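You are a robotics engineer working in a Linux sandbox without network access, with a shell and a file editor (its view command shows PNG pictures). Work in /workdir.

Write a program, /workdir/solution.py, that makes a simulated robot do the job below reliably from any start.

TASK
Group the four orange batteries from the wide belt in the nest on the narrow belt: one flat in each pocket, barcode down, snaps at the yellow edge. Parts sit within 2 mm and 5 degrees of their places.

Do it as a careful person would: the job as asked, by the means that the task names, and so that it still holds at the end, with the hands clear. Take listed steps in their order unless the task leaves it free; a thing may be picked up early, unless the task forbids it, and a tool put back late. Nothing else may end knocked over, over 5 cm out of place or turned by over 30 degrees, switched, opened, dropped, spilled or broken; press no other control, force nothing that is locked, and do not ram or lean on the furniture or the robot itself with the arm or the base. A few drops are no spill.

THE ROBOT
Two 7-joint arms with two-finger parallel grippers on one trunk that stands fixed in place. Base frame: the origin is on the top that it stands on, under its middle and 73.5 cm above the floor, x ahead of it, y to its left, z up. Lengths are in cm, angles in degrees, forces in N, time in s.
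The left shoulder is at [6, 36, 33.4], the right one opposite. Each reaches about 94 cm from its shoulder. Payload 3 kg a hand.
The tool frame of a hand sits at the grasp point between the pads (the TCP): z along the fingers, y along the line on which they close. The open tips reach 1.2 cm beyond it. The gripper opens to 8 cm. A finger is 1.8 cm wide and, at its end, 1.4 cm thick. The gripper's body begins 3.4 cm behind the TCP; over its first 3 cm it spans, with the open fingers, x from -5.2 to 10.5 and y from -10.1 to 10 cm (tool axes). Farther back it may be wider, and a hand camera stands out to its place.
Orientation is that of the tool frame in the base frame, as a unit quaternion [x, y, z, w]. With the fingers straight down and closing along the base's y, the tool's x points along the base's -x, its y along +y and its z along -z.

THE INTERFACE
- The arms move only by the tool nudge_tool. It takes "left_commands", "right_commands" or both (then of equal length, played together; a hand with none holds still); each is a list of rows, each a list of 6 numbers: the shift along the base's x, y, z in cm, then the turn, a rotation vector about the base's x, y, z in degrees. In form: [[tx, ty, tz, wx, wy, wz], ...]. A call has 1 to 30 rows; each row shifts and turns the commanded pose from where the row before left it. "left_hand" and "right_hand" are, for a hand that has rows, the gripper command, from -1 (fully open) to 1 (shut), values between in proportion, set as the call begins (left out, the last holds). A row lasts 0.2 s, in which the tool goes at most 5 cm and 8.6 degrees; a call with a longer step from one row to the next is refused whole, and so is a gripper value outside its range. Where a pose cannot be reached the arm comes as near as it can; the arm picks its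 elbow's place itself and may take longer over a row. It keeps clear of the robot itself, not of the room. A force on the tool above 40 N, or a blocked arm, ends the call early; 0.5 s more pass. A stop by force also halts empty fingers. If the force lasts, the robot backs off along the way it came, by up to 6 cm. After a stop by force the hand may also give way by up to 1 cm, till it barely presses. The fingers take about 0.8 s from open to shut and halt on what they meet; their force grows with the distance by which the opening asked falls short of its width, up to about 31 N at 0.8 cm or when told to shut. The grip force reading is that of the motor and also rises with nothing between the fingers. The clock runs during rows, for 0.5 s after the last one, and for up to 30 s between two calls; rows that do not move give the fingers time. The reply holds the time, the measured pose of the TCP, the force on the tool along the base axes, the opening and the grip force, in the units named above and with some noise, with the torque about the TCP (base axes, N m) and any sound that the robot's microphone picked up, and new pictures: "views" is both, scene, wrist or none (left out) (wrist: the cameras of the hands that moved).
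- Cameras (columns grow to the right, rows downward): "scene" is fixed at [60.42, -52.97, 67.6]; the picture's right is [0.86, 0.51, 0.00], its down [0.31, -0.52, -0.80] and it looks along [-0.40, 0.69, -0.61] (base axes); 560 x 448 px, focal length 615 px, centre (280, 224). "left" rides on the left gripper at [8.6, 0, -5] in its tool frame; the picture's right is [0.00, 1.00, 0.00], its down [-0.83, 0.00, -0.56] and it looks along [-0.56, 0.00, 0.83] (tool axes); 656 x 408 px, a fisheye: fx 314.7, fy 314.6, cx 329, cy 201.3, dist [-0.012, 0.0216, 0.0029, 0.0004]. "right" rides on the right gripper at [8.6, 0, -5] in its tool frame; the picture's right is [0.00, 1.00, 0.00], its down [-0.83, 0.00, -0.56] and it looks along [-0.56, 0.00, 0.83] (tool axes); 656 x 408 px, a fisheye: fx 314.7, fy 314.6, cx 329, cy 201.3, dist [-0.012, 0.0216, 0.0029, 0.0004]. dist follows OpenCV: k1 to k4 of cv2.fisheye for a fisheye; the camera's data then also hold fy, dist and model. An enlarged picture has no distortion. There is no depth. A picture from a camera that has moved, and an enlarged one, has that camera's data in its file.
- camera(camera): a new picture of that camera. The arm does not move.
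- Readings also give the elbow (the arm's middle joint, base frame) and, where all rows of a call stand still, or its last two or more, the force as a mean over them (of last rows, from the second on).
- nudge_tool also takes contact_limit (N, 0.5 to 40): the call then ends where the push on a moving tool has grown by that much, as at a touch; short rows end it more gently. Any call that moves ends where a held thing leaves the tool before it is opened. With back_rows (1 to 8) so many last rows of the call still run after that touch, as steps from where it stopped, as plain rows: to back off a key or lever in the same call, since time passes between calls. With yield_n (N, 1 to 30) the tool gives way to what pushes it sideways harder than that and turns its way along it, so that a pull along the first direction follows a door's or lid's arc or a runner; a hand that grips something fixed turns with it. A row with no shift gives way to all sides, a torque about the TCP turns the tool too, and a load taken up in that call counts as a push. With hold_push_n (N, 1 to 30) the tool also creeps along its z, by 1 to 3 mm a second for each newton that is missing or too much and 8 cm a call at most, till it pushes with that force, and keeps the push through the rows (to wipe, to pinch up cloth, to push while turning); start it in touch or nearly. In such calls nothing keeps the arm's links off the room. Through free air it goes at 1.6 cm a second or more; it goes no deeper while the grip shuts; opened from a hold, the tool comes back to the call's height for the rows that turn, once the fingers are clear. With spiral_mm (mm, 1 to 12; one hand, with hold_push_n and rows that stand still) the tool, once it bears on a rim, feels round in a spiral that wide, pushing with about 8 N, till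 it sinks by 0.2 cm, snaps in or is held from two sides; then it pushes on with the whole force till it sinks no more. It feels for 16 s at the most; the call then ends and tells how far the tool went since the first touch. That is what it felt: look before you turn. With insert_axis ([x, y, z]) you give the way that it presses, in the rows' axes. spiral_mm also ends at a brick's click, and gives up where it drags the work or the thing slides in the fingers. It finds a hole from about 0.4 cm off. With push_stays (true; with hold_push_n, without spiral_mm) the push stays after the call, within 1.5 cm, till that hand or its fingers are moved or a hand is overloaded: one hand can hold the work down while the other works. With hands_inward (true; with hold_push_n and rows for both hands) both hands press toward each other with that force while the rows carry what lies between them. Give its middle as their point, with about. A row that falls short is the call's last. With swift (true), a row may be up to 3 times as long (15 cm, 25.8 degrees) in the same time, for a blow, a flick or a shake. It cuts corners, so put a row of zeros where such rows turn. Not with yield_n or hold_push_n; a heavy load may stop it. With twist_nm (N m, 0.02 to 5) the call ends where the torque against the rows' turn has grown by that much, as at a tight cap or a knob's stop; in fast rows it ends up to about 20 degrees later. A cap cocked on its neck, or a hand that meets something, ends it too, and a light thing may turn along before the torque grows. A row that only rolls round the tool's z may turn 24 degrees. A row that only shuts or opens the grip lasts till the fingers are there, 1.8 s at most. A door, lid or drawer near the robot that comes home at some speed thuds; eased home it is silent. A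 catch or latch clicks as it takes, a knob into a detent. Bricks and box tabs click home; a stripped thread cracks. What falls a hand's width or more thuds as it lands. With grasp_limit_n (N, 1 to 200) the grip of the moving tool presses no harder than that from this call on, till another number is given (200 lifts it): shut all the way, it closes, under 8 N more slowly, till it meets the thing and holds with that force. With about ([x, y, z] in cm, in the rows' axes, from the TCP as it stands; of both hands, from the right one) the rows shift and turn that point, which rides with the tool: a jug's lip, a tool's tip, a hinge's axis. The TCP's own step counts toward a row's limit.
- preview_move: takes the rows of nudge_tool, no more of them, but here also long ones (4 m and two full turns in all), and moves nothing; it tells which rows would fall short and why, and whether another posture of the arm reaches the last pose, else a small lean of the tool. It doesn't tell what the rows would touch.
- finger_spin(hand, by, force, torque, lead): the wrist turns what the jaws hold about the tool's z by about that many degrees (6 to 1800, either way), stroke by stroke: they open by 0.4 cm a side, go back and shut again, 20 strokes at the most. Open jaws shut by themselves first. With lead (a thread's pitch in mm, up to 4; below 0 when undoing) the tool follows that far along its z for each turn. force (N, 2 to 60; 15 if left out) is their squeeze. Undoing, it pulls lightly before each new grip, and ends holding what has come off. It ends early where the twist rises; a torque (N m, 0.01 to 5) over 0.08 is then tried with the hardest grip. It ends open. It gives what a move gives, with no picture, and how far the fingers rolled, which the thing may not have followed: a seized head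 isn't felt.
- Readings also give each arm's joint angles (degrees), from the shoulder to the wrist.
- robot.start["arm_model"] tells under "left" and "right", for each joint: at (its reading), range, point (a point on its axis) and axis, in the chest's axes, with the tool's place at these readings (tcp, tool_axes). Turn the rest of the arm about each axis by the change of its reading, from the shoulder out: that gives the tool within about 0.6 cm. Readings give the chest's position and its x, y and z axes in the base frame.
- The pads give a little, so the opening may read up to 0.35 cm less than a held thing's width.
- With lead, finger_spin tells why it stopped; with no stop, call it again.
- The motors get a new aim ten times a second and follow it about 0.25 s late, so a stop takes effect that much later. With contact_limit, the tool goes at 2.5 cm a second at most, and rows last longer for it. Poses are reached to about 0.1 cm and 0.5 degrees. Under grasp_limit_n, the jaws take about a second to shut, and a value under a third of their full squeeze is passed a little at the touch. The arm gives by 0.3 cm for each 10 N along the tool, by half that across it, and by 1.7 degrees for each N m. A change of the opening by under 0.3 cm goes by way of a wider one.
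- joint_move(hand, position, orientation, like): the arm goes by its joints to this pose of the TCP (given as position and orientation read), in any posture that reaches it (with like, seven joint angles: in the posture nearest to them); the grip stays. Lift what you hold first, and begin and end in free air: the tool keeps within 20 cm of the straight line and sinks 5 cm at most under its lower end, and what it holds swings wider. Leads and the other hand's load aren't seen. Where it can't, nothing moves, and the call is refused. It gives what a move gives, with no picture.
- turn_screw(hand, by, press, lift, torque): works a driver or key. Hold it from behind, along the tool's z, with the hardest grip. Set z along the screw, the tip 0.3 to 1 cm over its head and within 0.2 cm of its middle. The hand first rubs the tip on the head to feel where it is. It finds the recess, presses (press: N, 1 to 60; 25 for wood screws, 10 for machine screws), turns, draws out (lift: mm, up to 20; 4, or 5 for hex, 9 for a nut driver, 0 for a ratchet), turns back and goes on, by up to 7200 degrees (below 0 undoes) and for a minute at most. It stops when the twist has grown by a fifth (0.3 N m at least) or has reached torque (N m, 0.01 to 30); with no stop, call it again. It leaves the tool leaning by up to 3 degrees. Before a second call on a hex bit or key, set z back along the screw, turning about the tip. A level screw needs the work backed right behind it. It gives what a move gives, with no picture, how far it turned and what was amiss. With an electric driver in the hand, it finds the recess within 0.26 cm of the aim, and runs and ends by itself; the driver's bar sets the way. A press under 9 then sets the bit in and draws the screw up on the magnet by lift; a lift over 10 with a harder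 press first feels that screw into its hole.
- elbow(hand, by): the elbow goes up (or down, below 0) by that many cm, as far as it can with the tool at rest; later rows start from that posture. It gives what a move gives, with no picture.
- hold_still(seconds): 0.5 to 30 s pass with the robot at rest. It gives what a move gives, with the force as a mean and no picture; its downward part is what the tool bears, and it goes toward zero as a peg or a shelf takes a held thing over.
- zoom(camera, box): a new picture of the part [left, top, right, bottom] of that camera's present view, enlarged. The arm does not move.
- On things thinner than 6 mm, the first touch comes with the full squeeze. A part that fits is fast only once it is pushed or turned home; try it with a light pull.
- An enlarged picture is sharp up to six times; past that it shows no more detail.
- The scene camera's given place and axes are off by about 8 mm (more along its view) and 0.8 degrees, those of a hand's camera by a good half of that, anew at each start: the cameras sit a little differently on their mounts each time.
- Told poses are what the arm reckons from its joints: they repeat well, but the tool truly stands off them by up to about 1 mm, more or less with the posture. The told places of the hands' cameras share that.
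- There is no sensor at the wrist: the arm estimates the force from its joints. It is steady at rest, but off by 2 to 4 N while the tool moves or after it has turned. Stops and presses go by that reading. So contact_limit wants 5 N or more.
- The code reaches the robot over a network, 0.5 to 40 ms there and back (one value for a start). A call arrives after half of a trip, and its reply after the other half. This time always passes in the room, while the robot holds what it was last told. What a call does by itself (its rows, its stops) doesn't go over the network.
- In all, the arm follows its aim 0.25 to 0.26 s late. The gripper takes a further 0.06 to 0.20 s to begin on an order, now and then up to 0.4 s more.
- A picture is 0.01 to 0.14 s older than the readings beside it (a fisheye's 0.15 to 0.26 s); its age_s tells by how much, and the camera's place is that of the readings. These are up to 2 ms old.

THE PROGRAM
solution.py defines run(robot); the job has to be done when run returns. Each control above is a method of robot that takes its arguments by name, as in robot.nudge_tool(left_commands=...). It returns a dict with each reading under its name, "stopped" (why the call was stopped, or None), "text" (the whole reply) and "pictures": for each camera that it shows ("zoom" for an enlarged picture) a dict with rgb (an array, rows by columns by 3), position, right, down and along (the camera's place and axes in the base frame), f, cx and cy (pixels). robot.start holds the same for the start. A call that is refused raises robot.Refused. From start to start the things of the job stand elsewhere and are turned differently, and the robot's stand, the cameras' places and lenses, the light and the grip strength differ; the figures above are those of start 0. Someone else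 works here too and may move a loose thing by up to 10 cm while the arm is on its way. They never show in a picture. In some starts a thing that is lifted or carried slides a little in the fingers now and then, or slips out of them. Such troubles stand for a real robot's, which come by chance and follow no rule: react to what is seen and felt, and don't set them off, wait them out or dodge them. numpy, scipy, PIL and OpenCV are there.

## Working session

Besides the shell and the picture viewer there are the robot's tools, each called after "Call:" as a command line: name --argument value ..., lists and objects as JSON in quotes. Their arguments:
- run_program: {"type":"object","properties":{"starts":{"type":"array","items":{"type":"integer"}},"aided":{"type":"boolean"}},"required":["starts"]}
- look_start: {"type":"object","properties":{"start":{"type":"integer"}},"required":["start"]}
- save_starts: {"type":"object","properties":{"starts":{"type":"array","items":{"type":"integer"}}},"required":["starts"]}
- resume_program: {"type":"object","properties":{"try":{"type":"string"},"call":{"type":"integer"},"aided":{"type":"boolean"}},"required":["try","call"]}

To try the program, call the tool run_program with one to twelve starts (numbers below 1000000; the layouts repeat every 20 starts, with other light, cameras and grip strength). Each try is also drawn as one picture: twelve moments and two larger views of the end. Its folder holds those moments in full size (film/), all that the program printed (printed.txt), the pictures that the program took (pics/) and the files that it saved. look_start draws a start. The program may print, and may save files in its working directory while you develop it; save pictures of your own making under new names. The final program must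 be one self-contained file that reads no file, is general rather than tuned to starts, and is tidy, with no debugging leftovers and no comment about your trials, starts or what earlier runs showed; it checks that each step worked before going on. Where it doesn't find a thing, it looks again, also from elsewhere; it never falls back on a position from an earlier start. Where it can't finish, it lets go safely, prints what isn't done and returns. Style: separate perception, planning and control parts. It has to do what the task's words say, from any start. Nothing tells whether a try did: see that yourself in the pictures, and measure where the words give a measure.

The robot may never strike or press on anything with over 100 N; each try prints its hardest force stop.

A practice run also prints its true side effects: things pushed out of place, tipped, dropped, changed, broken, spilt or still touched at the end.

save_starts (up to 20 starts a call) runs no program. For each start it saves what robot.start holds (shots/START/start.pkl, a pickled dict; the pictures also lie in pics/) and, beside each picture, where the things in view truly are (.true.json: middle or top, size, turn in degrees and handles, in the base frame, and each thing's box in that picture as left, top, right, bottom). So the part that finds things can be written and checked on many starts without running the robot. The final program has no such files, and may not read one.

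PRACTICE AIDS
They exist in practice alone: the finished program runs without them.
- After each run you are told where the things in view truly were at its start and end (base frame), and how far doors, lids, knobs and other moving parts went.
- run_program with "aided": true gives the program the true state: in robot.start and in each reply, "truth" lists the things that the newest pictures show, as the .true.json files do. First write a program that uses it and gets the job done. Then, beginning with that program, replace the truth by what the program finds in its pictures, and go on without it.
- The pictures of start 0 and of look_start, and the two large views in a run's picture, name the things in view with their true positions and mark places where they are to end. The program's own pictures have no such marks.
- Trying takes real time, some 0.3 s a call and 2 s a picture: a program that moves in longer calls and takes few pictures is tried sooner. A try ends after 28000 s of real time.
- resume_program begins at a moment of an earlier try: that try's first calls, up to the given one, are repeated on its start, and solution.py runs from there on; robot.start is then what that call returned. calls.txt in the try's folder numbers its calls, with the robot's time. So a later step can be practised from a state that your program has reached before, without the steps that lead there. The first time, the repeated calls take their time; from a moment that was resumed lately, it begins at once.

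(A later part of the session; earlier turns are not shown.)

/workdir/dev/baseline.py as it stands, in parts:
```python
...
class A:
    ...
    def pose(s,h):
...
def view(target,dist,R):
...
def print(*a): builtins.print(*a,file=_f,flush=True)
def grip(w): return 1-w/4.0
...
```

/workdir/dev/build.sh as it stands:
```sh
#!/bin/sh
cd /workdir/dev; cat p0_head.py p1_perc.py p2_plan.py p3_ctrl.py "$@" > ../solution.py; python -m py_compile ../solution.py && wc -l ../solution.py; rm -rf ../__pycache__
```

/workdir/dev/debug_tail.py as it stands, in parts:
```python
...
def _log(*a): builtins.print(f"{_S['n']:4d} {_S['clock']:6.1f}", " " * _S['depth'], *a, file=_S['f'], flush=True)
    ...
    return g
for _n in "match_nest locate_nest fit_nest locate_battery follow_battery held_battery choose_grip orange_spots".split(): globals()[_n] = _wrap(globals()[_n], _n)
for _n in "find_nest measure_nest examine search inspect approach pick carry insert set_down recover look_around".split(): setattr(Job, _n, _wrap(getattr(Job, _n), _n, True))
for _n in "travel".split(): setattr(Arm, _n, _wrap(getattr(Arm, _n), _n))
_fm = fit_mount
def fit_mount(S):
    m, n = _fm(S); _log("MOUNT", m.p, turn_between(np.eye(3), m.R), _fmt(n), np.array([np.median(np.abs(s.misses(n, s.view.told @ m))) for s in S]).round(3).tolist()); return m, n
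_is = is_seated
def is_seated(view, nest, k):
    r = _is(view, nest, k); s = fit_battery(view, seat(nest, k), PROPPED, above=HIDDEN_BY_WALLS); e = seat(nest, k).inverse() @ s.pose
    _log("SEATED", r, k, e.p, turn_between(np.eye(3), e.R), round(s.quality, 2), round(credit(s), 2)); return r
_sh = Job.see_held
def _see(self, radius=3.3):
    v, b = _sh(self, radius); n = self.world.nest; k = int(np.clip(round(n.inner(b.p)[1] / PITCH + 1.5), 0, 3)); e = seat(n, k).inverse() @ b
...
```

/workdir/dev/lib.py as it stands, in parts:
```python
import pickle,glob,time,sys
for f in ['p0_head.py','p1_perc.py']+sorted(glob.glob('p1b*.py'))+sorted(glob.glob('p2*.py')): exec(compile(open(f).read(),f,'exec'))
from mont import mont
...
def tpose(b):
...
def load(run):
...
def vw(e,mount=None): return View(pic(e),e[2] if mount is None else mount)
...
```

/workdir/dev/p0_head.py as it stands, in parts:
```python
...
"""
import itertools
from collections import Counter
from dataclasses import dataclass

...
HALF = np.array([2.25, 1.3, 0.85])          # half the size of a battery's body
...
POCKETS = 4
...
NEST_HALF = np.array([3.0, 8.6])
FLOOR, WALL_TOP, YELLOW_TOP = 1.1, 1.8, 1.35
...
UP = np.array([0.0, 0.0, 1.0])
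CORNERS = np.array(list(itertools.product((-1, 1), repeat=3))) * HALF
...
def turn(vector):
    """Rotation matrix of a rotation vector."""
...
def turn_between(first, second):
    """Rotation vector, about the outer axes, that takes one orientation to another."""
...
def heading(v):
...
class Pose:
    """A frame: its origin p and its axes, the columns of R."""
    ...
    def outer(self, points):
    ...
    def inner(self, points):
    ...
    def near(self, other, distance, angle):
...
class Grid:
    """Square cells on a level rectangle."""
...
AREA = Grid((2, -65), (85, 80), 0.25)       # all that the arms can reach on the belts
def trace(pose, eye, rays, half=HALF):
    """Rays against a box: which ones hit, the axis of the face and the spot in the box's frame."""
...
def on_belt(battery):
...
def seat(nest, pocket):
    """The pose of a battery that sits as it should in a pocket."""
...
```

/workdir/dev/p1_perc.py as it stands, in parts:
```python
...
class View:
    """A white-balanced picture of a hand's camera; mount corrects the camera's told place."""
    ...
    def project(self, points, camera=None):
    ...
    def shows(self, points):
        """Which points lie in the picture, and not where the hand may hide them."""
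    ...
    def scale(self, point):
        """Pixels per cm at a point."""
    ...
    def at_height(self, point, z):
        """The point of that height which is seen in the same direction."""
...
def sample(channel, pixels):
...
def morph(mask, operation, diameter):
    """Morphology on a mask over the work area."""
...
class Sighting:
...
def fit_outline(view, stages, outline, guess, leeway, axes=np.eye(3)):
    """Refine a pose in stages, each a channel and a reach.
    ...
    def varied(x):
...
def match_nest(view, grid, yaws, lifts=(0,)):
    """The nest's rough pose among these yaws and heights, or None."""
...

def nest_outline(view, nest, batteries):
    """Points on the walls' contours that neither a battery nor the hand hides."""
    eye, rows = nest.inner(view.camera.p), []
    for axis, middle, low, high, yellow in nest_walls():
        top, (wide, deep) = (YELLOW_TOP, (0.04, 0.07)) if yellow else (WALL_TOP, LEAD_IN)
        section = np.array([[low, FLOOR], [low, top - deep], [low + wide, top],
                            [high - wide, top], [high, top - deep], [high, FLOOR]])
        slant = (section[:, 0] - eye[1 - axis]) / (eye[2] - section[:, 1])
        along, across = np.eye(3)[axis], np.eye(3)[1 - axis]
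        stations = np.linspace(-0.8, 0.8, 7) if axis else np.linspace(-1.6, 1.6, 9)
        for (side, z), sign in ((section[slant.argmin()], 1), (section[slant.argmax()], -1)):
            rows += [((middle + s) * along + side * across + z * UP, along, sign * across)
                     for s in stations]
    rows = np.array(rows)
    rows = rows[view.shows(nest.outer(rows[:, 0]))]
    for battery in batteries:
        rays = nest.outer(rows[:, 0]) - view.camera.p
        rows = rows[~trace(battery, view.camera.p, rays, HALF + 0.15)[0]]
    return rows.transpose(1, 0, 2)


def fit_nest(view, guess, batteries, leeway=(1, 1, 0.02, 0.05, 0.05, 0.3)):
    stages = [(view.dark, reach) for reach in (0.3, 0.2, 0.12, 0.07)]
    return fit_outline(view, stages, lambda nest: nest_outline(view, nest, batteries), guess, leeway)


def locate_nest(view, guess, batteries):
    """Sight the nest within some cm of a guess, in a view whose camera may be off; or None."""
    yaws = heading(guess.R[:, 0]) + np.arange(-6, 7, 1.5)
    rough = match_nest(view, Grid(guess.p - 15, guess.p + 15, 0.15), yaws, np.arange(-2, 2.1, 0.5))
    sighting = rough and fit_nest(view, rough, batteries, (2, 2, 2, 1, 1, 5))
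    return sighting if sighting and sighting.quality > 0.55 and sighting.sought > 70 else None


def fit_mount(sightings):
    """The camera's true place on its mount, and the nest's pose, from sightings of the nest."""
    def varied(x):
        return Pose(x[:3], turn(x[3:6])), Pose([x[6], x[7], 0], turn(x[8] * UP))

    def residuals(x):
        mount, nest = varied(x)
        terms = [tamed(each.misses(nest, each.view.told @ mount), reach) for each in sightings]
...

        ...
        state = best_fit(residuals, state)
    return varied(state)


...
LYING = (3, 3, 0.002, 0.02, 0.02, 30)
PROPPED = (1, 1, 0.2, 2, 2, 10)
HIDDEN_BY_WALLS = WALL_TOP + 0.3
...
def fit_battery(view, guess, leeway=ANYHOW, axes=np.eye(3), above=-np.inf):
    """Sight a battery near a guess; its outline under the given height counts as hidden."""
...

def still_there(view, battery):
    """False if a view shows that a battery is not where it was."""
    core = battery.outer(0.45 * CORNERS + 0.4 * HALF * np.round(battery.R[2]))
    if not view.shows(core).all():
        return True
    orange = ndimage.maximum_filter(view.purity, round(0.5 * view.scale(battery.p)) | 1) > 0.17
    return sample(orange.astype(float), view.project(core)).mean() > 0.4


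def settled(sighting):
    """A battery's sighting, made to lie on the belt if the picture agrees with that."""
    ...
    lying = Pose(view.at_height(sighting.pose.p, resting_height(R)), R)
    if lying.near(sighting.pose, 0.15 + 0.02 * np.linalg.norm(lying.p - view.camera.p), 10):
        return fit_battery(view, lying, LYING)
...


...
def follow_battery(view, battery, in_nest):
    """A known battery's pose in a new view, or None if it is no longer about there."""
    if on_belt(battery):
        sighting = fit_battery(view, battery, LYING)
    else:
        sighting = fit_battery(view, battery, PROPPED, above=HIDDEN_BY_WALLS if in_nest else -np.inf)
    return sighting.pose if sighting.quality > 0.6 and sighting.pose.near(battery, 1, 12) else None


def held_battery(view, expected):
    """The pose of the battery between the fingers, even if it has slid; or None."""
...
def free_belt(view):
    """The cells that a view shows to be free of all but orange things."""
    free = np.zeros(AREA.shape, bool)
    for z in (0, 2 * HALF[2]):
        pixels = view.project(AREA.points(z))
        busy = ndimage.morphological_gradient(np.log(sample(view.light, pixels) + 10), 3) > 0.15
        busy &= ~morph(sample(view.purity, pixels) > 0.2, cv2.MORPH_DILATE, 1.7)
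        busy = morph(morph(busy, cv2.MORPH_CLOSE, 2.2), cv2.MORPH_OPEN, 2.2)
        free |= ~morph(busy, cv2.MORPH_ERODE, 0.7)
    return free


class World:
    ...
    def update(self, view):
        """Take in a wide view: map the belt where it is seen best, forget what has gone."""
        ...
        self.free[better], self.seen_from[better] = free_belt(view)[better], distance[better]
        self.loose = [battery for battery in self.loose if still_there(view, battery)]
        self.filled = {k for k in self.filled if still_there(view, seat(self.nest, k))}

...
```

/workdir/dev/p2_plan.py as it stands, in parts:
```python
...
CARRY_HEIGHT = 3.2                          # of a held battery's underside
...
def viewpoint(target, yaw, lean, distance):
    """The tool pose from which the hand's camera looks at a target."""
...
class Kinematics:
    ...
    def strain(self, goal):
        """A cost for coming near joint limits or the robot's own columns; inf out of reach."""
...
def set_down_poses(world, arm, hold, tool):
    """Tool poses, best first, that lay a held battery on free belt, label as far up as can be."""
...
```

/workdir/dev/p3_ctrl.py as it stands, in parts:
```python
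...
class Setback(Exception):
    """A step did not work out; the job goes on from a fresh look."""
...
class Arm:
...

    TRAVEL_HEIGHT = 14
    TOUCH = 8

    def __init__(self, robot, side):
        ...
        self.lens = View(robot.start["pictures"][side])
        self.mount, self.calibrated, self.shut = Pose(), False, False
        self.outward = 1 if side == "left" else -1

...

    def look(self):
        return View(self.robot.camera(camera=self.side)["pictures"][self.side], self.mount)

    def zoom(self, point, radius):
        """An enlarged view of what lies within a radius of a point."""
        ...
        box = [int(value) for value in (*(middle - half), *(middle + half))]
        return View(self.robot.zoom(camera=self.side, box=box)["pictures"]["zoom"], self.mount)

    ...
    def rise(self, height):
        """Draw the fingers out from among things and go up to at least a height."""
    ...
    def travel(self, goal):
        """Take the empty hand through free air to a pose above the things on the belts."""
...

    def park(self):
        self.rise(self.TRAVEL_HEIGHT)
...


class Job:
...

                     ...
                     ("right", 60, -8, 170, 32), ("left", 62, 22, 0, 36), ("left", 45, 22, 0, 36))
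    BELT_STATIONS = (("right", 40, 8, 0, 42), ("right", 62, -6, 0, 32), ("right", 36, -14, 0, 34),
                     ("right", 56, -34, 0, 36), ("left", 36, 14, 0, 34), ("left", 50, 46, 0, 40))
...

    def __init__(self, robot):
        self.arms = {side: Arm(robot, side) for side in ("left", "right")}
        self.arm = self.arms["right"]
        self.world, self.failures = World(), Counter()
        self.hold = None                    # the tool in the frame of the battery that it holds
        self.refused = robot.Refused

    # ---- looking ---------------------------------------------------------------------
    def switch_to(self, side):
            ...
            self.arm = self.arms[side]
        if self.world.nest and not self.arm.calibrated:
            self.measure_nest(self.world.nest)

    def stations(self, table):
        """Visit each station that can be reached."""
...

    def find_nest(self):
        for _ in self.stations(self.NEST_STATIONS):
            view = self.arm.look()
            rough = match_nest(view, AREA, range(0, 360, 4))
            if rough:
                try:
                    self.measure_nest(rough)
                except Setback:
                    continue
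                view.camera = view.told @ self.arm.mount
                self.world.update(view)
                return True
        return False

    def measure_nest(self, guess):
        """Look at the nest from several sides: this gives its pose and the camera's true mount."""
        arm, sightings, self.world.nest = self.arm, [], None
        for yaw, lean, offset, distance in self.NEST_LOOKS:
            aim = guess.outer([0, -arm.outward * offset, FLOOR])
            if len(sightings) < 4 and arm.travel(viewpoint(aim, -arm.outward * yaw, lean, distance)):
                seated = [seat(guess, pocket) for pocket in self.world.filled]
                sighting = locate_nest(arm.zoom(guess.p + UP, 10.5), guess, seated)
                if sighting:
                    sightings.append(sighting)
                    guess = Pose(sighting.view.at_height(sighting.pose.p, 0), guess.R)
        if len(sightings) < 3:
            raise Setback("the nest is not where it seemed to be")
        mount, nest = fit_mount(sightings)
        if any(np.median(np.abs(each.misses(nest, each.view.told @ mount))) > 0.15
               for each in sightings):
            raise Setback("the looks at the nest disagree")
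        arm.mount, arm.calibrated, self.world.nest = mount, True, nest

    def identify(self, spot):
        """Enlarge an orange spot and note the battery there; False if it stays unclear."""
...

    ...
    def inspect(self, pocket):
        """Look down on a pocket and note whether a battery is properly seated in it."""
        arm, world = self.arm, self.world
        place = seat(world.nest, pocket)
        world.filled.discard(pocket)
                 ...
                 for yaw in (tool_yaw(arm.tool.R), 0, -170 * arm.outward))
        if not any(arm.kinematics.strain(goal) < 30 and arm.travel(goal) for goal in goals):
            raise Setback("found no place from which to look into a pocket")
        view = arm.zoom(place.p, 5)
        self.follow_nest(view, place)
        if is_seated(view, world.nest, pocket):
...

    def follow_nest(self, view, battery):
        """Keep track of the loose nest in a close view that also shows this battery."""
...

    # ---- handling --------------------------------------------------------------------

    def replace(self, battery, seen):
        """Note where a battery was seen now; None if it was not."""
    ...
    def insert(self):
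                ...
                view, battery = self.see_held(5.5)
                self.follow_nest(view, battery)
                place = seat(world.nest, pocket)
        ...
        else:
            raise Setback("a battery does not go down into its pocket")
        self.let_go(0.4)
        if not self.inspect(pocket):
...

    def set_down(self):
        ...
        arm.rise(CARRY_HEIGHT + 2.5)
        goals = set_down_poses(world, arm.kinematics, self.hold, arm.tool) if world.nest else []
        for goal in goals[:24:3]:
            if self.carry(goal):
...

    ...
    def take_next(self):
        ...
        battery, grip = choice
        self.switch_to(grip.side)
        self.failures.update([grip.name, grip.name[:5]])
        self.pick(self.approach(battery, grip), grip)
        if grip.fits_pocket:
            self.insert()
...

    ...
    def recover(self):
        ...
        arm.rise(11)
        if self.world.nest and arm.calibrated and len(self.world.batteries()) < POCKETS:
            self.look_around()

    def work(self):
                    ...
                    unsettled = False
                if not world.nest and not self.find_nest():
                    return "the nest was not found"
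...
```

View /tmp/m.png

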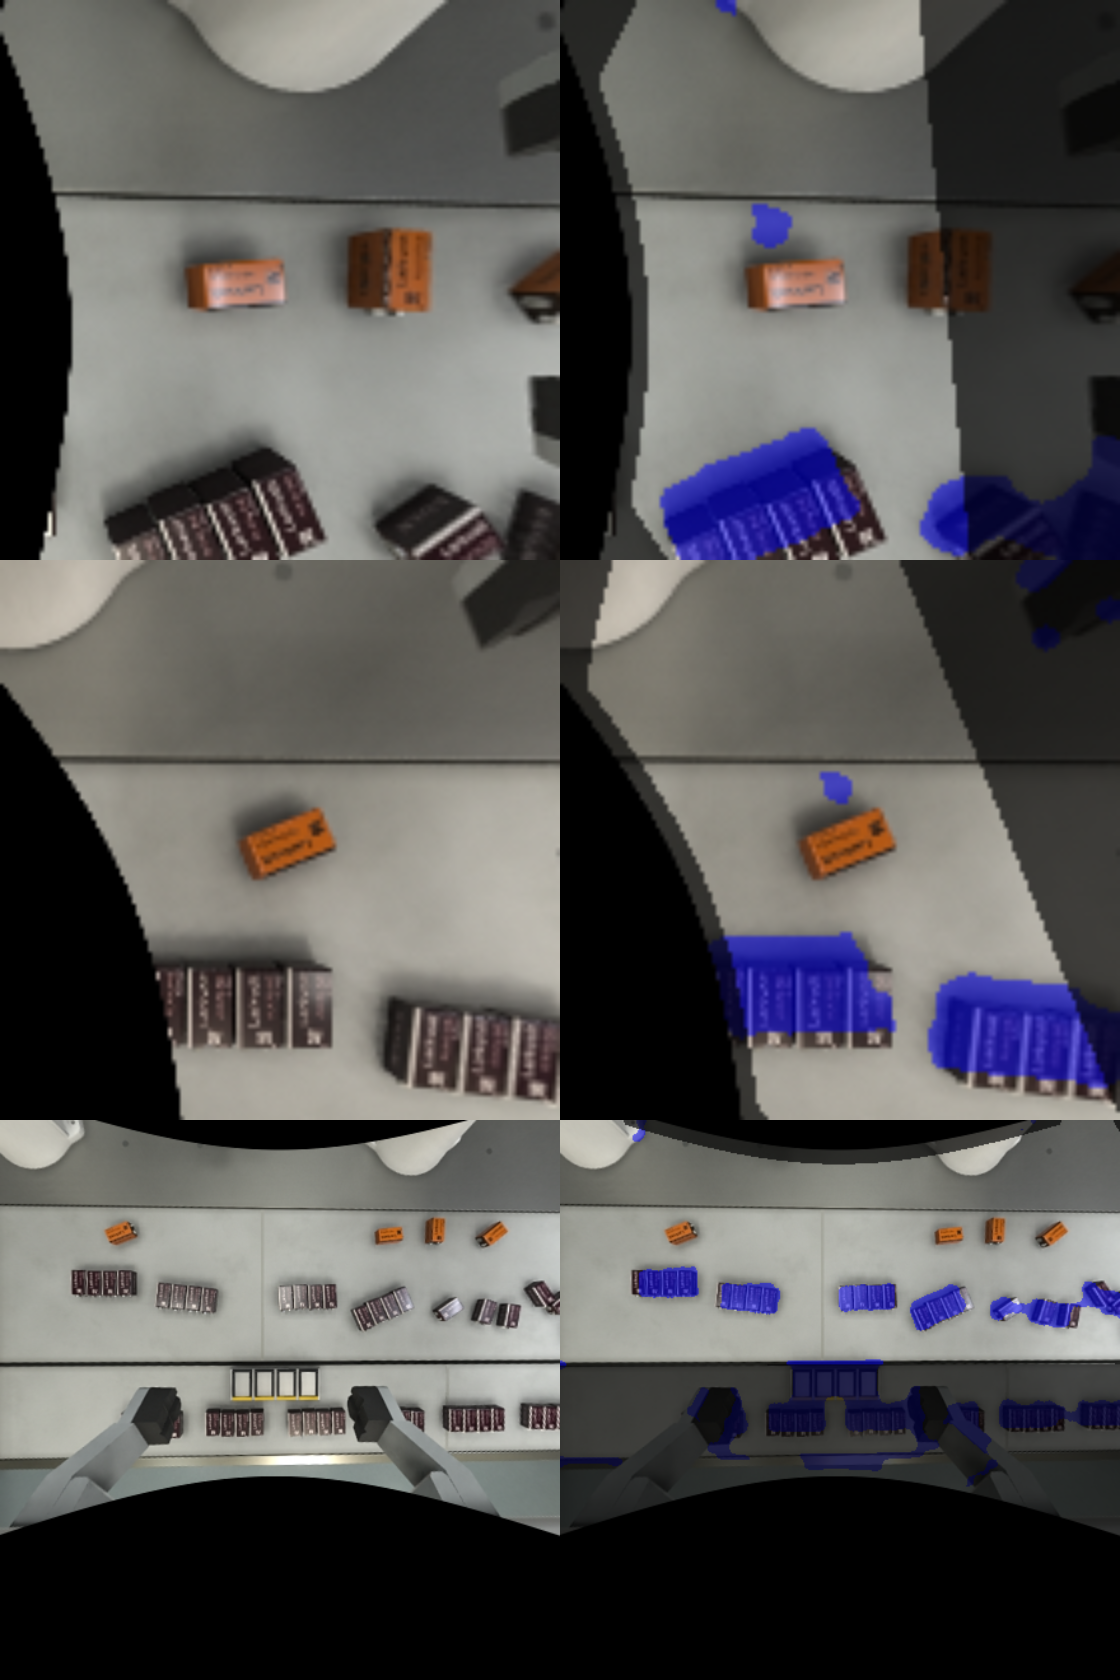

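```bash
cd /workdir/dev; python - <<'E'
import re
def sub(f,a,b):
    s=open(f).read(); assert s.count(a)==1,(f,a,s.count(a)); open(f,'w').write(s.replace(a,b))
sub('p0_head.py','import itertools\n','import itertools\nimport time\n')
P='p1_perc.py'
sub(P,'''def nest_outline(view, nest, batteries):
    """Points on the walls' contours that neither a battery nor the hand hides."""''','''def nest_outline(view, nest, filled, others):
    """Points on the walls' contours that no battery, seated or other, and no finger hides."""''')
sub(P,'''    for battery in batteries:
        rays = nest.outer(rows[:, 0]) - view.camera.p
        rows = rows[~trace(battery, view.camera.p, rays, HALF + 0.15)[0]]
    return rows.transpose(1, 0, 2)


def fit_nest(view, guess, batteries, leeway=(1, 1, 0.02, 0.05, 0.05, 0.3)):
    stages = [(view.dark, reach) for reach in (0.3, 0.2, 0.12, 0.07)]
    return fit_outline(view, stages, lambda nest: nest_outline(view, nest, batteries), guess, leeway)


def locate_nest(view, guess, batteries):
    """Sight the nest within some cm of a guess, in a view whose camera may be off; or None."""
    yaws = heading(guess.R[:, 0]) + np.arange(-6, 7, 1.5)
    rough = match_nest(view, Grid(guess.p - 15, guess.p + 15, 0.15), yaws, np.arange(-2, 2.1, 0.5))
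    sighting = rough and fit_nest(view, rough, batteries, (2, 2, 2, 1, 1, 5))
    return sighting if sighting and sighting.quality > 0.55 and sighting.sought > 70 else None
''','''    for battery in [seat(nest, pocket) for pocket in filled] + list(others):
        points = nest.outer(rows[:, 0])
        beside = np.all(np.abs(battery.inner(points)) < HALF + 0.33, axis=1)
        rows = rows[~(beside | trace(battery, view.camera.p, points - view.camera.p, HALF + 0.1)[0])]
    return rows.transpose(1, 0, 2)


def fit_nest(view, guess, leeway, filled, others=()):
    def outline(nest):
        return nest_outline(view, nest, filled, others)

    stages = [(view.dark, reach) for reach in (0.3, 0.2, 0.12, 0.07)]
    return fit_outline(view, stages, outline, guess, leeway)


def locate_nest(view, guess):
    """Sight the nest within some cm of a guess, in a view whose camera may be off; or None."""
    yaws = heading(guess.R[:, 0]) + np.arange(-6, 7, 1.5)
    rough = match_nest(view, Grid(guess.p - 15, guess.p + 15, 0.15), yaws, np.arange(-2, 2.1, 0.5))
    if rough is None:
        return None
    filled = [k for k in range(POCKETS) if looks_orange(view, seat(rough, k))]
    sighting = fit_nest(view, rough, (2, 2, 2, 1, 1, 5), filled)
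    return sighting if sighting.quality > 0.55 and sighting.sought > 50 else None


def track_nest(view, nest, filled, others):
    """The nest's pose in a close view, or None if it is no longer about there."""
    best = None
    for x, y in itertools.product((0, -0.4, 0.4), repeat=2):
        sighting = fit_nest(view, nest @ Pose([x, y, 0]), (1, 1, 0.02, 0.05, 0.05, 0.3),
                            filled, others)
        if best is None or sighting.quality > best.quality + 0.05:
            best = sighting
    if best.quality < 0.55 or not best.pose.near(nest, 1, 4):
        return None
    return Pose([*best.pose.p[:2], 0], turn(heading(best.pose.R[:, 0]) * UP))
''')
sub(P,'''def still_there(view, battery):
    """False if a view shows that a battery is not where it was."""
    core = battery.outer(0.45 * CORNERS + 0.4 * HALF * np.round(battery.R[2]))
    if not view.shows(core).all():
        return True
    orange = ndimage.maximum_filter(view.purity, round(0.5 * view.scale(battery.p)) | 1) > 0.17
    return sample(orange.astype(float), view.project(core)).mean() > 0.4
''','''def looks_orange(view, battery):
    """Is the picture orange where this battery would be?"""
    core = battery.outer(0.45 * CORNERS + 0.4 * HALF * np.round(battery.R[2]))
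    orange = ndimage.maximum_filter(view.purity, round(0.5 * view.scale(battery.p)) | 1) > 0.17
    return sample(orange.astype(float), view.project(core)).mean() > 0.4


def has_gone(view, battery):
    return view.shows(battery.outer(0.6 * CORNERS)).all() and not looks_orange(view, battery)
''')
sub(P,'if still_there(view, battery)]','if not has_gone(view, battery)]')
sub(P,'if still_there(view, seat(self.nest, k))}','if not has_gone(view, seat(self.nest, k))}')
sub(P,'0.15 + 0.02 * np.linalg.norm','0.1 + 0.035 * np.linalg.norm')
sub(P,'''    if on_belt(battery):
        sighting = fit_battery(view, battery, LYING)
    else:
        sighting = fit_battery(view, battery, PROPPED, above=HIDDEN_BY_WALLS if in_nest else -np.inf)
    return sighting.pose if sighting.quality > 0.6 and sighting.pose.near(battery, 1, 12) else None
''','''    sighting = fit_battery(view, battery, PROPPED, above=HIDDEN_BY_WALLS if in_nest else -np.inf)
    if sighting.quality < 0.55 or not sighting.pose.near(battery, 1, 12):
        return None
    return settled(sighting).pose if on_belt(battery) else sighting.pose
''')
sub(P,'''    """The cells that a view shows to be free of all but orange things."""
    free = np.zeros(AREA.shape, bool)
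    for z in (0, 2 * HALF[2]):
        pixels = view.project(AREA.points(z))
        busy = ndimage.morphological_gradient(np.log(sample(view.light, pixels) + 10), 3) > 0.15
        busy &= ~morph(sample(view.purity, pixels) > 0.2, cv2.MORPH_DILATE, 1.7)
        busy = morph(morph(busy, cv2.MORPH_CLOSE, 2.2), cv2.MORPH_OPEN, 2.2)
        free |= ~morph(busy, cv2.MORPH_ERODE, 0.7)
    return free
''','''    """The cells that a view shows to be free of all but orange things and shadows."""
    taken = np.ones(AREA.shape, bool)
    for z in (0, 2 * HALF[2]):
        pixels = view.project(AREA.points(z))
        light = np.log(sample(view.light, pixels) + 10)
        busy = ndimage.morphological_gradient(light, 3) > 0.15
        busy &= ~morph(sample(view.purity, pixels) > 0.2, cv2.MORPH_DILATE, 1.7)
        busy = morph(morph(busy, cv2.MORPH_CLOSE, 2.2), cv2.MORPH_OPEN, 2.2)
        taken &= morph(busy, cv2.MORPH_ERODE, 0.7)
    printed = ndimage.grey_closing(light, 5) - ndimage.grey_opening(light, 5) > 0.15
    labels, count = ndimage.label(taken)
    is_thing = ndimage.mean(printed, labels, np.arange(1, count + 1)) > 0.3
    return ~np.r_[False, is_thing][labels]
''')
E
cat > t_map.py <<'E'
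from lib import *
import sys
def stats(view):
    taken = np.ones(AREA.shape, bool)
    for z in (0, 2 * HALF[2]):
        pixels = view.project(AREA.points(z))
        light = np.log(sample(view.light, pixels) + 10)
        busy = ndimage.morphological_gradient(light, 3) > 0.15
        busy &= ~morph(sample(view.purity, pixels) > 0.2, cv2.MORPH_DILATE, 1.7)
        busy = morph(morph(busy, cv2.MORPH_CLOSE, 2.2), cv2.MORPH_OPEN, 2.2)
        taken &= morph(busy, cv2.MORPH_ERODE, 0.7)
    printed = ndimage.grey_closing(light, 5) - ndimage.grey_opening(light, 5) > 0.15
    labels, count = ndimage.label(taken)
    return labels,count,printed
real=[];false=[]
for run in sys.argv[1:]:
    L=load(run.split('/')[-1])
    dark={}
    for n,e in L.items():
        for b in e[3] or []:
            if 'block' in b['name'] or 'nest' in b['name']: dark[tuple(np.round(b['centre'][:2]))]=b
    T=np.zeros(AREA.shape,bool)
    for b in dark.values():
        T|=np.all(np.abs(tpose(b).inner(AREA.points(0))[...,:2])<(HALF[:2] if 'block' in b['name'] else NEST_HALF),axis=-1)
    for n,e in L.items():
        if 'box' in e[0]: continue
        v=vw(e); labels,count,printed=stats(v); pts=AREA.points(0)
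        shown=morph(v.shows(pts)&v.shows(pts+2*UP),cv2.MORPH_ERODE,2)&(np.linalg.norm(pts-v.camera.p,axis=-1)**2/v.camera.p[2]<80)
        for k in range(1,count+1):
            m=labels==k
            if shown[m].mean()<.5: continue
            (real if T[m].mean()>.3 else false).append((round(printed[m].mean(),2),run[-7:],n,m.sum()/16,AREA.xy[m].mean(0).round().tolist()))
print(len(real),len(false))
for r in sorted(real)[:8]: print('real',*r)
for r in sorted(false)[::-1][:25]: print('false',*r)
E
python t_map.py 010_start0 010_start2
```

```text
150 41
real 0.0 _start2 146 0.125 [56.0, 11.0]
real 0.38 _start0 576 59.25 [37.0, -18.0]
real 0.4 _start0 672 65.5 [52.0, 2.0]
real 0.41 _start0 164 62.1875 [37.0, -18.0]
real 0.44 _start0 17 58.125 [37.0, -18.0]
real 0.44 _start0 164 15.375 [39.0, 32.0]
real 0.44 _start0 264 84.5625 [62.0, -24.0]
real 0.44 _start0 576 16.0625 [39.0, 33.0]
false 1.0 _start0 200 2.9375 [50.0, -1.0]
false 1.0 _start0 200 1.9375 [49.0, -6.0]
false 0.87 _start0 200 8.25 [49.0, 5.0]
false 0.84 _start0 264 2.0 [50.0, -8.0]
false 0.68 _start2 44 2.5 [6.0, -27.0]
false 0.65 _start0 338 6.0 [50.0, -11.0]
false 0.56 _start0 200 1.5625 [50.0, -10.0]
false 0.52 _start0 682 3.625 [50.0, -11.0]
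false 0.5 _start0 541 7.625 [50.0, -11.0]
false 0.44 _start0 563 5.375 [50.0, -11.0]
false 0.4 _start0 330 7.875 [50.0, -10.0]
false 0.4 _start0 200 37.5 [40.0, 41.0]
false 0.37 _start0 580 6.3125 [49.0, -11.0]
false 0.37 _start0 164 37.5625 [40.0, 42.0]
false 0.36 _start0 576 37.5 [40.0, 42.0]
false 0.35 _start0 17 37.0 [41.0, 42.0]
false 0.31 _start0 672 3.375 [50.0, -10.0]
false 0.31 _start0 541 1.625 [49.0, -4.0]
false 0.21 _start2 96 14.125 [5.0, 28.0]
false 0.19 _start2 230 5.3125 [21.0, 52.0]
false 0.14 _start2 51 16.9375 [5.0, -28.0]
false 0.12 _start2 96 5.25 [21.0, 31.0]
false 0.1 _start2 44 3.0 [22.0, -19.0]
false 0.08 _start2 51 3.0 [21.0, -18.0]
false 0.08 _start0 483 0.8125 [39.0, 27.0]
```

```bash
cd /workdir/dev; cat > sub.py <<'E'
def sub(f,a,b):
    s=open(f).read(); assert s.count(a)==1,(f,a,s.count(a)); open(f,'w').write(s.replace(a,b))
P,PL,C,D='p1_perc.py','p2_plan.py','p3_ctrl.py','debug_tail.py'
E
python - <<'E'
from sub import *
sub(P,'count + 1)) > 0.3','count + 1)) > 0.27')
sub(C,'''    TOUCH = 8
''','''    TOUCH = 8                               # N
    PICTURE_AGE = 0.4                       # s, at most; a picture must show the arm at rest
''')
sub(C,'''    def look(self):
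''','''    def look(self):
        time.sleep(self.PICTURE_AGE)
''')
sub(C,'''        return View(self.robot.zoom(''','''        time.sleep(self.PICTURE_AGE)
        return View(self.robot.zoom(''')
sub(C,'''        if self.world.nest and not self.arm.calibrated:
            self.measure_nest(self.world.nest)
''','''        if self.nest_confirmed and not self.arm.calibrated:
            self.calibrate(self.world.nest)
''')
sub(C,'''        self.refused = robot.Refused
''','''        self.nest_confirmed = False
        self.refused = robot.Refused
''')
s=open(C).read()
a=s.index('    def find_nest(self):'); b=s.index('    def identify(self')
s=s[:a]+'''    def find_nest(self):
        world = self.world
        for _ in self.stations(self.NEST_STATIONS):
            arm, view = self.arm, self.arm.look()
            nest = match_nest(view, AREA, range(0, 360, 4))
            if nest and (arm.calibrated or self.calibrate(nest)):
                goals = (viewpoint(nest.p, yaw, lean, 28) for lean in (28, 12)
                         for yaw in (0, -170 * arm.outward))
                sighting = arm.reach(goals) and locate_nest(arm.zoom(nest.p + UP, 10.5), nest)
                if sighting:
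                    world.nest, self.nest_confirmed = grounded(sighting), True
                    view.camera = view.told @ arm.mount
                    world.update(view)
                    return True
        return False

    def calibrate(self, nest):
        """Look at the nest from several sides to learn how the camera truly sits on the hand."""
        arm, sightings = self.arm, []
        for yaw, lean, offset, distance in self.NEST_LOOKS:
            aim = nest.outer([0, -arm.outward * offset, FLOOR])
            goal = viewpoint(aim, -arm.outward * yaw, lean, distance)
            sighting = arm.travel(goal) and locate_nest(arm.zoom(nest.p + UP, 10.5), nest)
            if sighting:
                sightings.append(sighting)
                nest = grounded(sighting)
                mount = len(sightings) >= 4 and fit_mount(sightings[-4:])
                if mount:
                    arm.mount, arm.calibrated = mount, True
                    break
        return arm.calibrated

'''+s[b:]
a=s.index('    def follow_nest(self'); b=s.index('    # ---- handling')
s=s[:a]+'''    def follow_nest(self, view, filled, held=()):
        """Keep track of the loose nest in a close view."""
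        nest = track_nest(view, self.world.nest, filled, [*self.world.loose, *held])
        if nest is None:
            self.nest_confirmed = False
            raise Setback("the nest is no longer where it was")
        self.world.nest = nest

'''+s[b:]
open(C,'w').write(s)
sub(C,'''        if self.nest_confirmed and not self.arm.calibrated:
            self.calibrate(self.world.nest)
''','''        if self.nest_confirmed and not (self.arm.calibrated or self.calibrate(self.world.nest)):
            self.nest_confirmed = False
            raise Setback("the looks at the nest disagree")
''')
sub(C,'''        if not any(arm.kinematics.strain(goal) < 30 and arm.travel(goal) for goal in goals):''','''        if not arm.reach(goals):''')
sub(C,'''    def park(self):''','''    def reach(self, goals):
        """Travel to the first of these poses that can be reached with ease."""
        return any(self.kinematics.strain(goal) < 30 and self.travel(goal) for goal in goals)

    def park(self):''')
sub(C,'self.follow_nest(view, place)','self.follow_nest(view, world.filled | {pocket})')
sub(C,'self.follow_nest(view, battery)','self.follow_nest(view, world.filled, [battery])')
sub(C,'''        else:
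            raise Setback("a battery does not go down''','''        else:
            self.nest_confirmed = False
            raise Setback("a battery does not go down''')
sub(C,'''        goals = set_down_poses(world, arm.kinematics, self.hold, arm.tool) if world.nest else []
        for goal in goals[:24:3]:''','''        for goal in set_down_poses(self.world, arm.kinematics, self.hold, arm.tool)[:24:3]:''')
sub(C,'''        arm, world = self.arm, self.world
        arm.rise(CARRY_HEIGHT + 2.5)''','''        arm = self.arm
        arm.rise(CARRY_HEIGHT + 2.5)''')
sub(C,'if self.world.nest and arm.calibrated and len','if self.nest_confirmed and len')
sub(C,'if not world.nest and not self.find_nest():','if not (self.nest_confirmed or self.find_nest()):')
sub(P,'''    return Pose([*best.pose.p[:2], 0], turn(heading(best.pose.R[:, 0]) * UP))
''','''    return grounded(best)


def grounded(sighting):
    """The pose of a sighted nest, given that it stands on the belt."""
    pose = sighting.pose
    return Pose(sighting.view.at_height(pose.p, 0), turn(heading(pose.R[:, 0]) * UP))
''')
sub(P,'''    """The camera's true place on its mount, and the nest's pose, from sightings of the nest."""''','''    """The camera's true place on its mount, from sightings of the nest; None if they disagree."""''')
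sub(P,'''    return varied(state)
''','''    mount, nest = varied(state)
    misses = [np.median(np.abs(each.misses(nest, each.view.told @ mount))) for each in sightings]
    return mount if max(misses) < 0.08 else None
''')
sub(D,'locate_nest fit_nest','locate_nest track_nest')
sub(D,'"match_nest locate','"locate')
sub(D,'measure_nest','calibrate')
sub(D,''' held_battery choose''',''' choose''')
s=open(D).read()
a=s.index('_fm = fit_mount'); b=s.index('_is = is_seated')
s=s[:a]+'''_fm = fit_mount
def fit_mount(S):
    m = _fm(S)
    if m is None: _log("MOUNT None"); return m
    out = []
    for s in S:
        c = s.view.camera; s.view.camera = s.view.told @ m; out.append(grounded(locate_nest(s.view, s.pose)).p[:2]); s.view.camera = c
    _log("MOUNT", m.p, turn_between(np.eye(3), m.R), np.mean(out, 0), np.ptp(out, axis=0)); return m
'''+s[b:]
open(D,'w').write(s)
E
grep -n "def work" -A22 p3_ctrl.py
```

```text
461:    def work(self):
462-        """Returns None when the job is done, else what stands in the way."""
463-        world, unsettled = self.world, False
464-        if not self.arms["left"].park():
465-            self.arms["right"].park()
466-            self.arms["left"].park()
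467-        for _ in range(self.ROUNDS):
468-            try:
469-                if unsettled:
470-                    self.recover()
471-                    unsettled = False
472-                if not (self.nest_confirmed or self.find_nest()):
473-                    return "the nest was not found"
474-                if len(world.batteries()) < POCKETS:
475-                    self.search()
476-                if len(world.filled) == POCKETS:
477-                    if all([self.inspect(pocket) for pocket in range(POCKETS)]):
478-                        return None
479-                elif not self.take_next():
480-                    return "no further orange battery was found within reach"
481-            except (Setback, self.refused) as setback:
482-                print(f"Setback: {setback}.")
483-                unsettled = True
```

```bash
cd /workdir/dev; python - <<'E'
from sub import *
sub(C,'''        for _ in range(self.ROUNDS):''','''        for attempt in range(self.ROUNDS):''')
sub(C,'''                    return "the nest was not found"
''','''                    return "the nest was not found"
                if attempt == 0:            # the empty nest is the best target for calibration
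                    self.switch_to("left")
''')
sub(C,'''        self.switch_to(grip.side)
        self.failures.update([grip.name, grip.name[:5]])
''','''        self.failures.update([grip.name, grip.name[:5]])
        self.switch_to(grip.side)
''')
sub(C,'''(("right", 40, 8, 0, 42), ("right", 62''','''(("left", 40, 8, 0, 42), ("right", 62''')
E
./build.sh debug_tail.py
cat > rep.sh <<'E'
#!/bin/sh
# usage: rep.sh 011
for d in /workdir/runs/$1_start*; do echo "== $(basename $d) $(tail -1 $d/mylog.txt)"; grep -E "${2:-MOUNT|! |SEATED False|Traceback}" $d/mylog.txt | cut -c1-${3:-150}; done
E
chmod +x rep.sh
```

```text
1572 ../solution.py
```

Call:
run_program --starts '[0,2,13,16]' --aided true

```text
start 0: the program ran to its end; ended at 191 s after 158 calls; force stops 0; side effects: none; picture: runs/011_start0/film.png
truly, at the start (base frame, cm): rechargeable battery middle [28.6, 4.2, 0.9], turned -166.0 degrees; rechargeable battery middle [20.5, 14.2, 0.9], turned -152.0 degrees; rechargeable battery middle [26.0, -4.2, 0.9], turned -147.0 degrees; rechargeable battery middle [26.9, 11.3, 0.9], turned -24.0 degrees; block battery middle [39.5, 33.1, 0.9], turned 35.0 degrees; block battery middle [61.3, -9.6, 0.9], turned 90.0 degrees; block battery middle [61.1, -12.4, 0.9], turned 90.0 degrees; block battery middle [61.3, -6.8, 0.9], turned 91.0 degrees; block battery middle [61.2, -4.0, 0.9], turned 90.0 degrees; block battery middle [37.7, 24.0, 0.9], turned 114.0 degrees; block battery middle [38.9, 21.5, 0.9], turned 115.0 degrees; block battery middle [39.9, 18.8, 0.9], turned 113.0 degrees; block battery middle [61.5, -19.6, 0.9], turned 90.0 degrees; block battery middle [61.3, 26.9, 0.9], turned 90.0 degrees; block battery middle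 [40.0, 40.4, 0.9], turned 72.0 degrees; block battery middle [61.0, 34.3, 0.9], turned 91.0 degrees
truly, at the end (base frame, cm): rechargeable battery middle [53.8, 1.6, 2.0], turned 90.0 degrees; rechargeable battery middle [53.8, -2.6, 2.0], turned 90.0 degrees; rechargeable battery middle [53.8, 5.9, 2.0], turned 90.0 degrees; rechargeable battery middle [53.8, -6.8, 2.0], turned 90.0 degrees; block battery middle [61.0, 42.7, 0.9], turned 91.0 degrees; block battery middle [60.7, 50.3, 0.9], turned 89.0 degrees; block battery middle [61.1, 39.9, 0.9], turned 92.0 degrees; block battery middle [60.8, 53.1, 0.9], turned 88.0 degrees; block battery middle [61.1, 37.1, 0.9], turned 90.0 degrees; block battery middle [60.8, 55.9, 0.9], turned 88.0 degrees; block battery middle [61.0, 34.3, 0.9], turned 91.0 degrees; block battery middle [40.8, 45.3, 0.9], turned 80.0 degrees; block battery middle [40.0, 40.4, 0.9], turned 72.0 degrees; block battery middle [43.8, 59.3, 0.9], turned 95.0 degrees; block battery middle [61.2, -28.0, 0.9], turned 89.0 degrees; block battery middle [61.3, 26.9, 0.9], turned 90.0 degrees
Done: all four batteries are seated in the nest.

start 2: the program ran to its end; ended at 247 s after 199 calls; force stops 0; side effects: none; picture: runs/011_start2/film.png
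truly, at the start (base frame, cm): rechargeable battery middle [25.2, -19.2, 0.9], turned -157.0 degrees; rechargeable battery middle [25.2, 31.5, 0.9], turned -174.0 degrees; rechargeable battery middle [24.9, 51.6, 0.9], turned 38.0 degrees; rechargeable battery middle [24.4, 40.4, 0.9], turned 88.0 degrees; grouping nest middle [53.8, 9.5, 0.9], turned 90.0 degrees; block battery middle [61.3, 3.2, 0.9], turned 91.0 degrees; block battery middle [61.3, 0.4, 0.9], turned 90.0 degrees; block battery middle [61.2, 6.0, 0.9], turned 90.0 degrees; block battery middle [61.1, -2.4, 0.9], turned 90.0 degrees; block battery middle [61.4, 13.2, 0.9], turned 91.0 degrees; block battery middle [61.5, -9.6, 0.9], turned 90.0 degrees; block battery middle [61.2, 16.0, 0.9], turned 91.0 degrees; block battery middle [37.9, -3.0, 0.9], turned 84.0 degrees; block battery middle [61.4, -12.4, 0.9], turned 90.0 degrees; block battery middle [37.5, -5.8, 0.9], turned 84.0 degrees; block battery middle [61.3, 18.8, 0.9], turned 92.0 degrees
truly, at the end (base frame, cm): rechargeable battery middle [53.8, 15.9, 2.0], turned 90.0 degrees; rechargeable battery middle [53.8, 7.4, 2.0], turned 90.0 degrees; rechargeable battery middle [53.8, 11.6, 2.0], turned 90.0 degrees; rechargeable battery middle [53.8, 3.2, 2.0], turned 90.0 degrees; block battery middle [61.1, 47.1, 0.9], turned 90.0 degrees; block battery middle [61.0, 44.3, 0.9], turned 91.0 degrees; block battery middle [61.0, 49.9, 0.9], turned 92.0 degrees; block battery middle [61.0, 52.7, 0.9], turned 91.0 degrees; block battery middle [61.3, 36.9, 0.9], turned 90.0 degrees; block battery middle [61.2, 34.1, 0.9], turned 91.0 degrees; block battery middle [61.3, 31.3, 0.9], turned 91.0 degrees; block battery middle [40.0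, 50.4, 0.9], turned 72.0 degrees; block battery middle [39.5, 43.1, 0.9], turned 35.0 degrees; block battery middle [40.8, 55.3, 0.9], turned 80.0 degrees; block battery middle [61.4, 28.5, 0.9], turned 91.0 degrees; block battery middle [37.7, 34.0, 0.9], turned 114.0 degrees
Setback: found no way to a battery.
Setback: a battery is out of reach that way.
Done: all four batteries are seated in the nest.

start 13: the program ran to its end; ended at 182 s after 160 calls; force stops 0; side effects: none; picture: runs/011_start13/film.png
truly, at the start (base frame, cm): rechargeable battery middle [21.5, -12.8, 0.9], turned 113.0 degrees; rechargeable battery middle [14.3, 20.8, 0.9], turned 83.0 degrees; rechargeable battery middle [21.2, -1.3, 0.9], turned 175.0 degrees; rechargeable battery middle [20.6, 29.1, 0.9], turned 32.0 degrees; block battery middle [56.1, -2.4, 0.9], turned 90.0 degrees; block battery middle [56.3, 0.4, 0.9], turned 90.0 degrees; block battery middle [56.3, 3.2, 0.9], turned 91.0 degrees; block battery middle [56.2, 6.0, 0.9], turned 90.0 degrees; block battery middle [56.5, -9.6, 0.9], turned 90.0 degrees; block battery middle [56.4, -12.4, 0.9], turned 90.0 degrees; grouping nest middle [48.8, 9.5, 0.9], turned 90.0 degrees; block battery middle [56.5, -15.2, 0.9], turned 90.0 degrees; block battery middle [56.4, 13.2, 0.9], turned 91.0 degrees; block battery middle [56.2, -18.0, 0.9], turned 89.0 degrees; block battery middle [56.2, 16.0, 0.9], turned 91.0 degrees; block battery middle [56.3, 18.8, 0.9], turned 92.0 degrees
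truly, at the end (base frame, cm): rechargeable battery middle [48.8, 15.9, 2.0], turned 90.0 degrees; rechargeable battery middle [48.8, 7.5, 2.0], turned 90.0 degrees; rechargeable battery middle [48.8, 11.7, 2.0], turned 90.0 degrees; rechargeable battery middle [48.9, 3.2, 2.0], turned 90.0 degrees; block battery middle [56.4, 28.5, 0.9], turned 91.0 degrees; block battery middle [56.2, 21.6, 0.9], turned 91.0 degrees; block battery middle [56.3, 18.8, 0.9], turned 92.0 degrees; block battery middle [56.2, -18.0, 0.9], turned 89.0 degrees; block battery middle [56.2, 16.0, 0.9], turned 91.0 degrees; block battery middle [56.5, -15.2, 0.9], turned 90.0 degrees; block battery middle [56.4, 13.2, 0.9], turned 91.0 degrees; block battery middle [29.7, -26.7, 0.9], turned 90.0 degrees; block battery middle [56.4, -12.4, 0.9], turned 90.0 degrees
Done: all four batteries are seated in the nest.

start 16: the program ran to its end; ended at 250 s after 217 calls; force stops 0; side effects: none; picture: runs/011_start16/film.png
truly, at the start (base frame, cm): rechargeable battery middle [21.9, 15.6, 0.9], turned 0.0 degrees; rechargeable battery middle [29.1, 11.9, 0.9], turned 118.0 degrees; rechargeable battery middle [30.4, 4.5, 0.9], turned 153.0 degrees; rechargeable battery middle [25.0, 33.5, 0.9], turned -12.0 degrees; block battery middle [39.5, 43.1, 0.9], turned 35.0 degrees; block battery middle [40.0, 50.4, 0.9], turned 72.0 degrees; block battery middle [40.8, 55.3, 0.9], turned 80.0 degrees; block battery middle [37.7, 34.0, 0.9], turned 114.0 degrees; block battery middle [61.1, -2.4, 0.9], turned 90.0 degrees; block battery middle [61.3, 0.4, 0.9], turned 90.0 degrees; block battery middle [61.3, 3.2, 0.9], turned 91.0 degrees; block battery middle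 [38.9, 31.5, 0.9], turned 115.0 degrees; block battery middle [61.5, -9.6, 0.9], turned 90.0 degrees; block battery middle [61.2, 6.0, 0.9], turned 90.0 degrees; block battery middle [61.4, -12.4, 0.9], turned 90.0 degrees; block battery middle [39.9, 28.9, 0.9], turned 113.0 degrees
truly, at the end (base frame, cm): rechargeable battery middle [53.8, 3.2, 2.0], turned 90.0 degrees; rechargeable battery middle [53.9, 7.4, 2.0], turned 90.0 degrees; rechargeable battery middle [53.8, 15.9, 2.0], turned 90.0 degrees; rechargeable battery middle [53.8, 11.6, 2.0], turned 90.0 degrees; block battery middle [61.2, 34.1, 0.9], turned 91.0 degrees; block battery middle [61.3, 31.3, 0.9], turned 91.0 degrees; block battery middle [39.5, 43.1, 0.9], turned 35.0 degrees; block battery middle [61.4, 28.5, 0.9], turned 91.0 degrees; block battery middle [37.7, 34.0, 0.9], turned 114.0 degrees; block battery middle [38.9, 31.5, 0.9], turned 115.0 degrees; block battery middle [39.9, 28.9, 0.9], turned 113.0 degrees; block battery middle [41.2, 26.4, 0.9], turned 114.0 degrees; block battery middle [61.2, 21.6, 0.9], turned 91.0 degrees; block battery middle [61.3, 18.8, 0.9], turned 92.0 degrees; block battery middle [61.2, -18.0, 0.9], turned 89.0 degrees; block battery middle [34.7, -26.7, 0.9], turned 90.0 degrees
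Setback: a battery is no longer where it was.
Setback: a battery slipped out of the fingers.
Done: all four batteries are seated in the nest.
```

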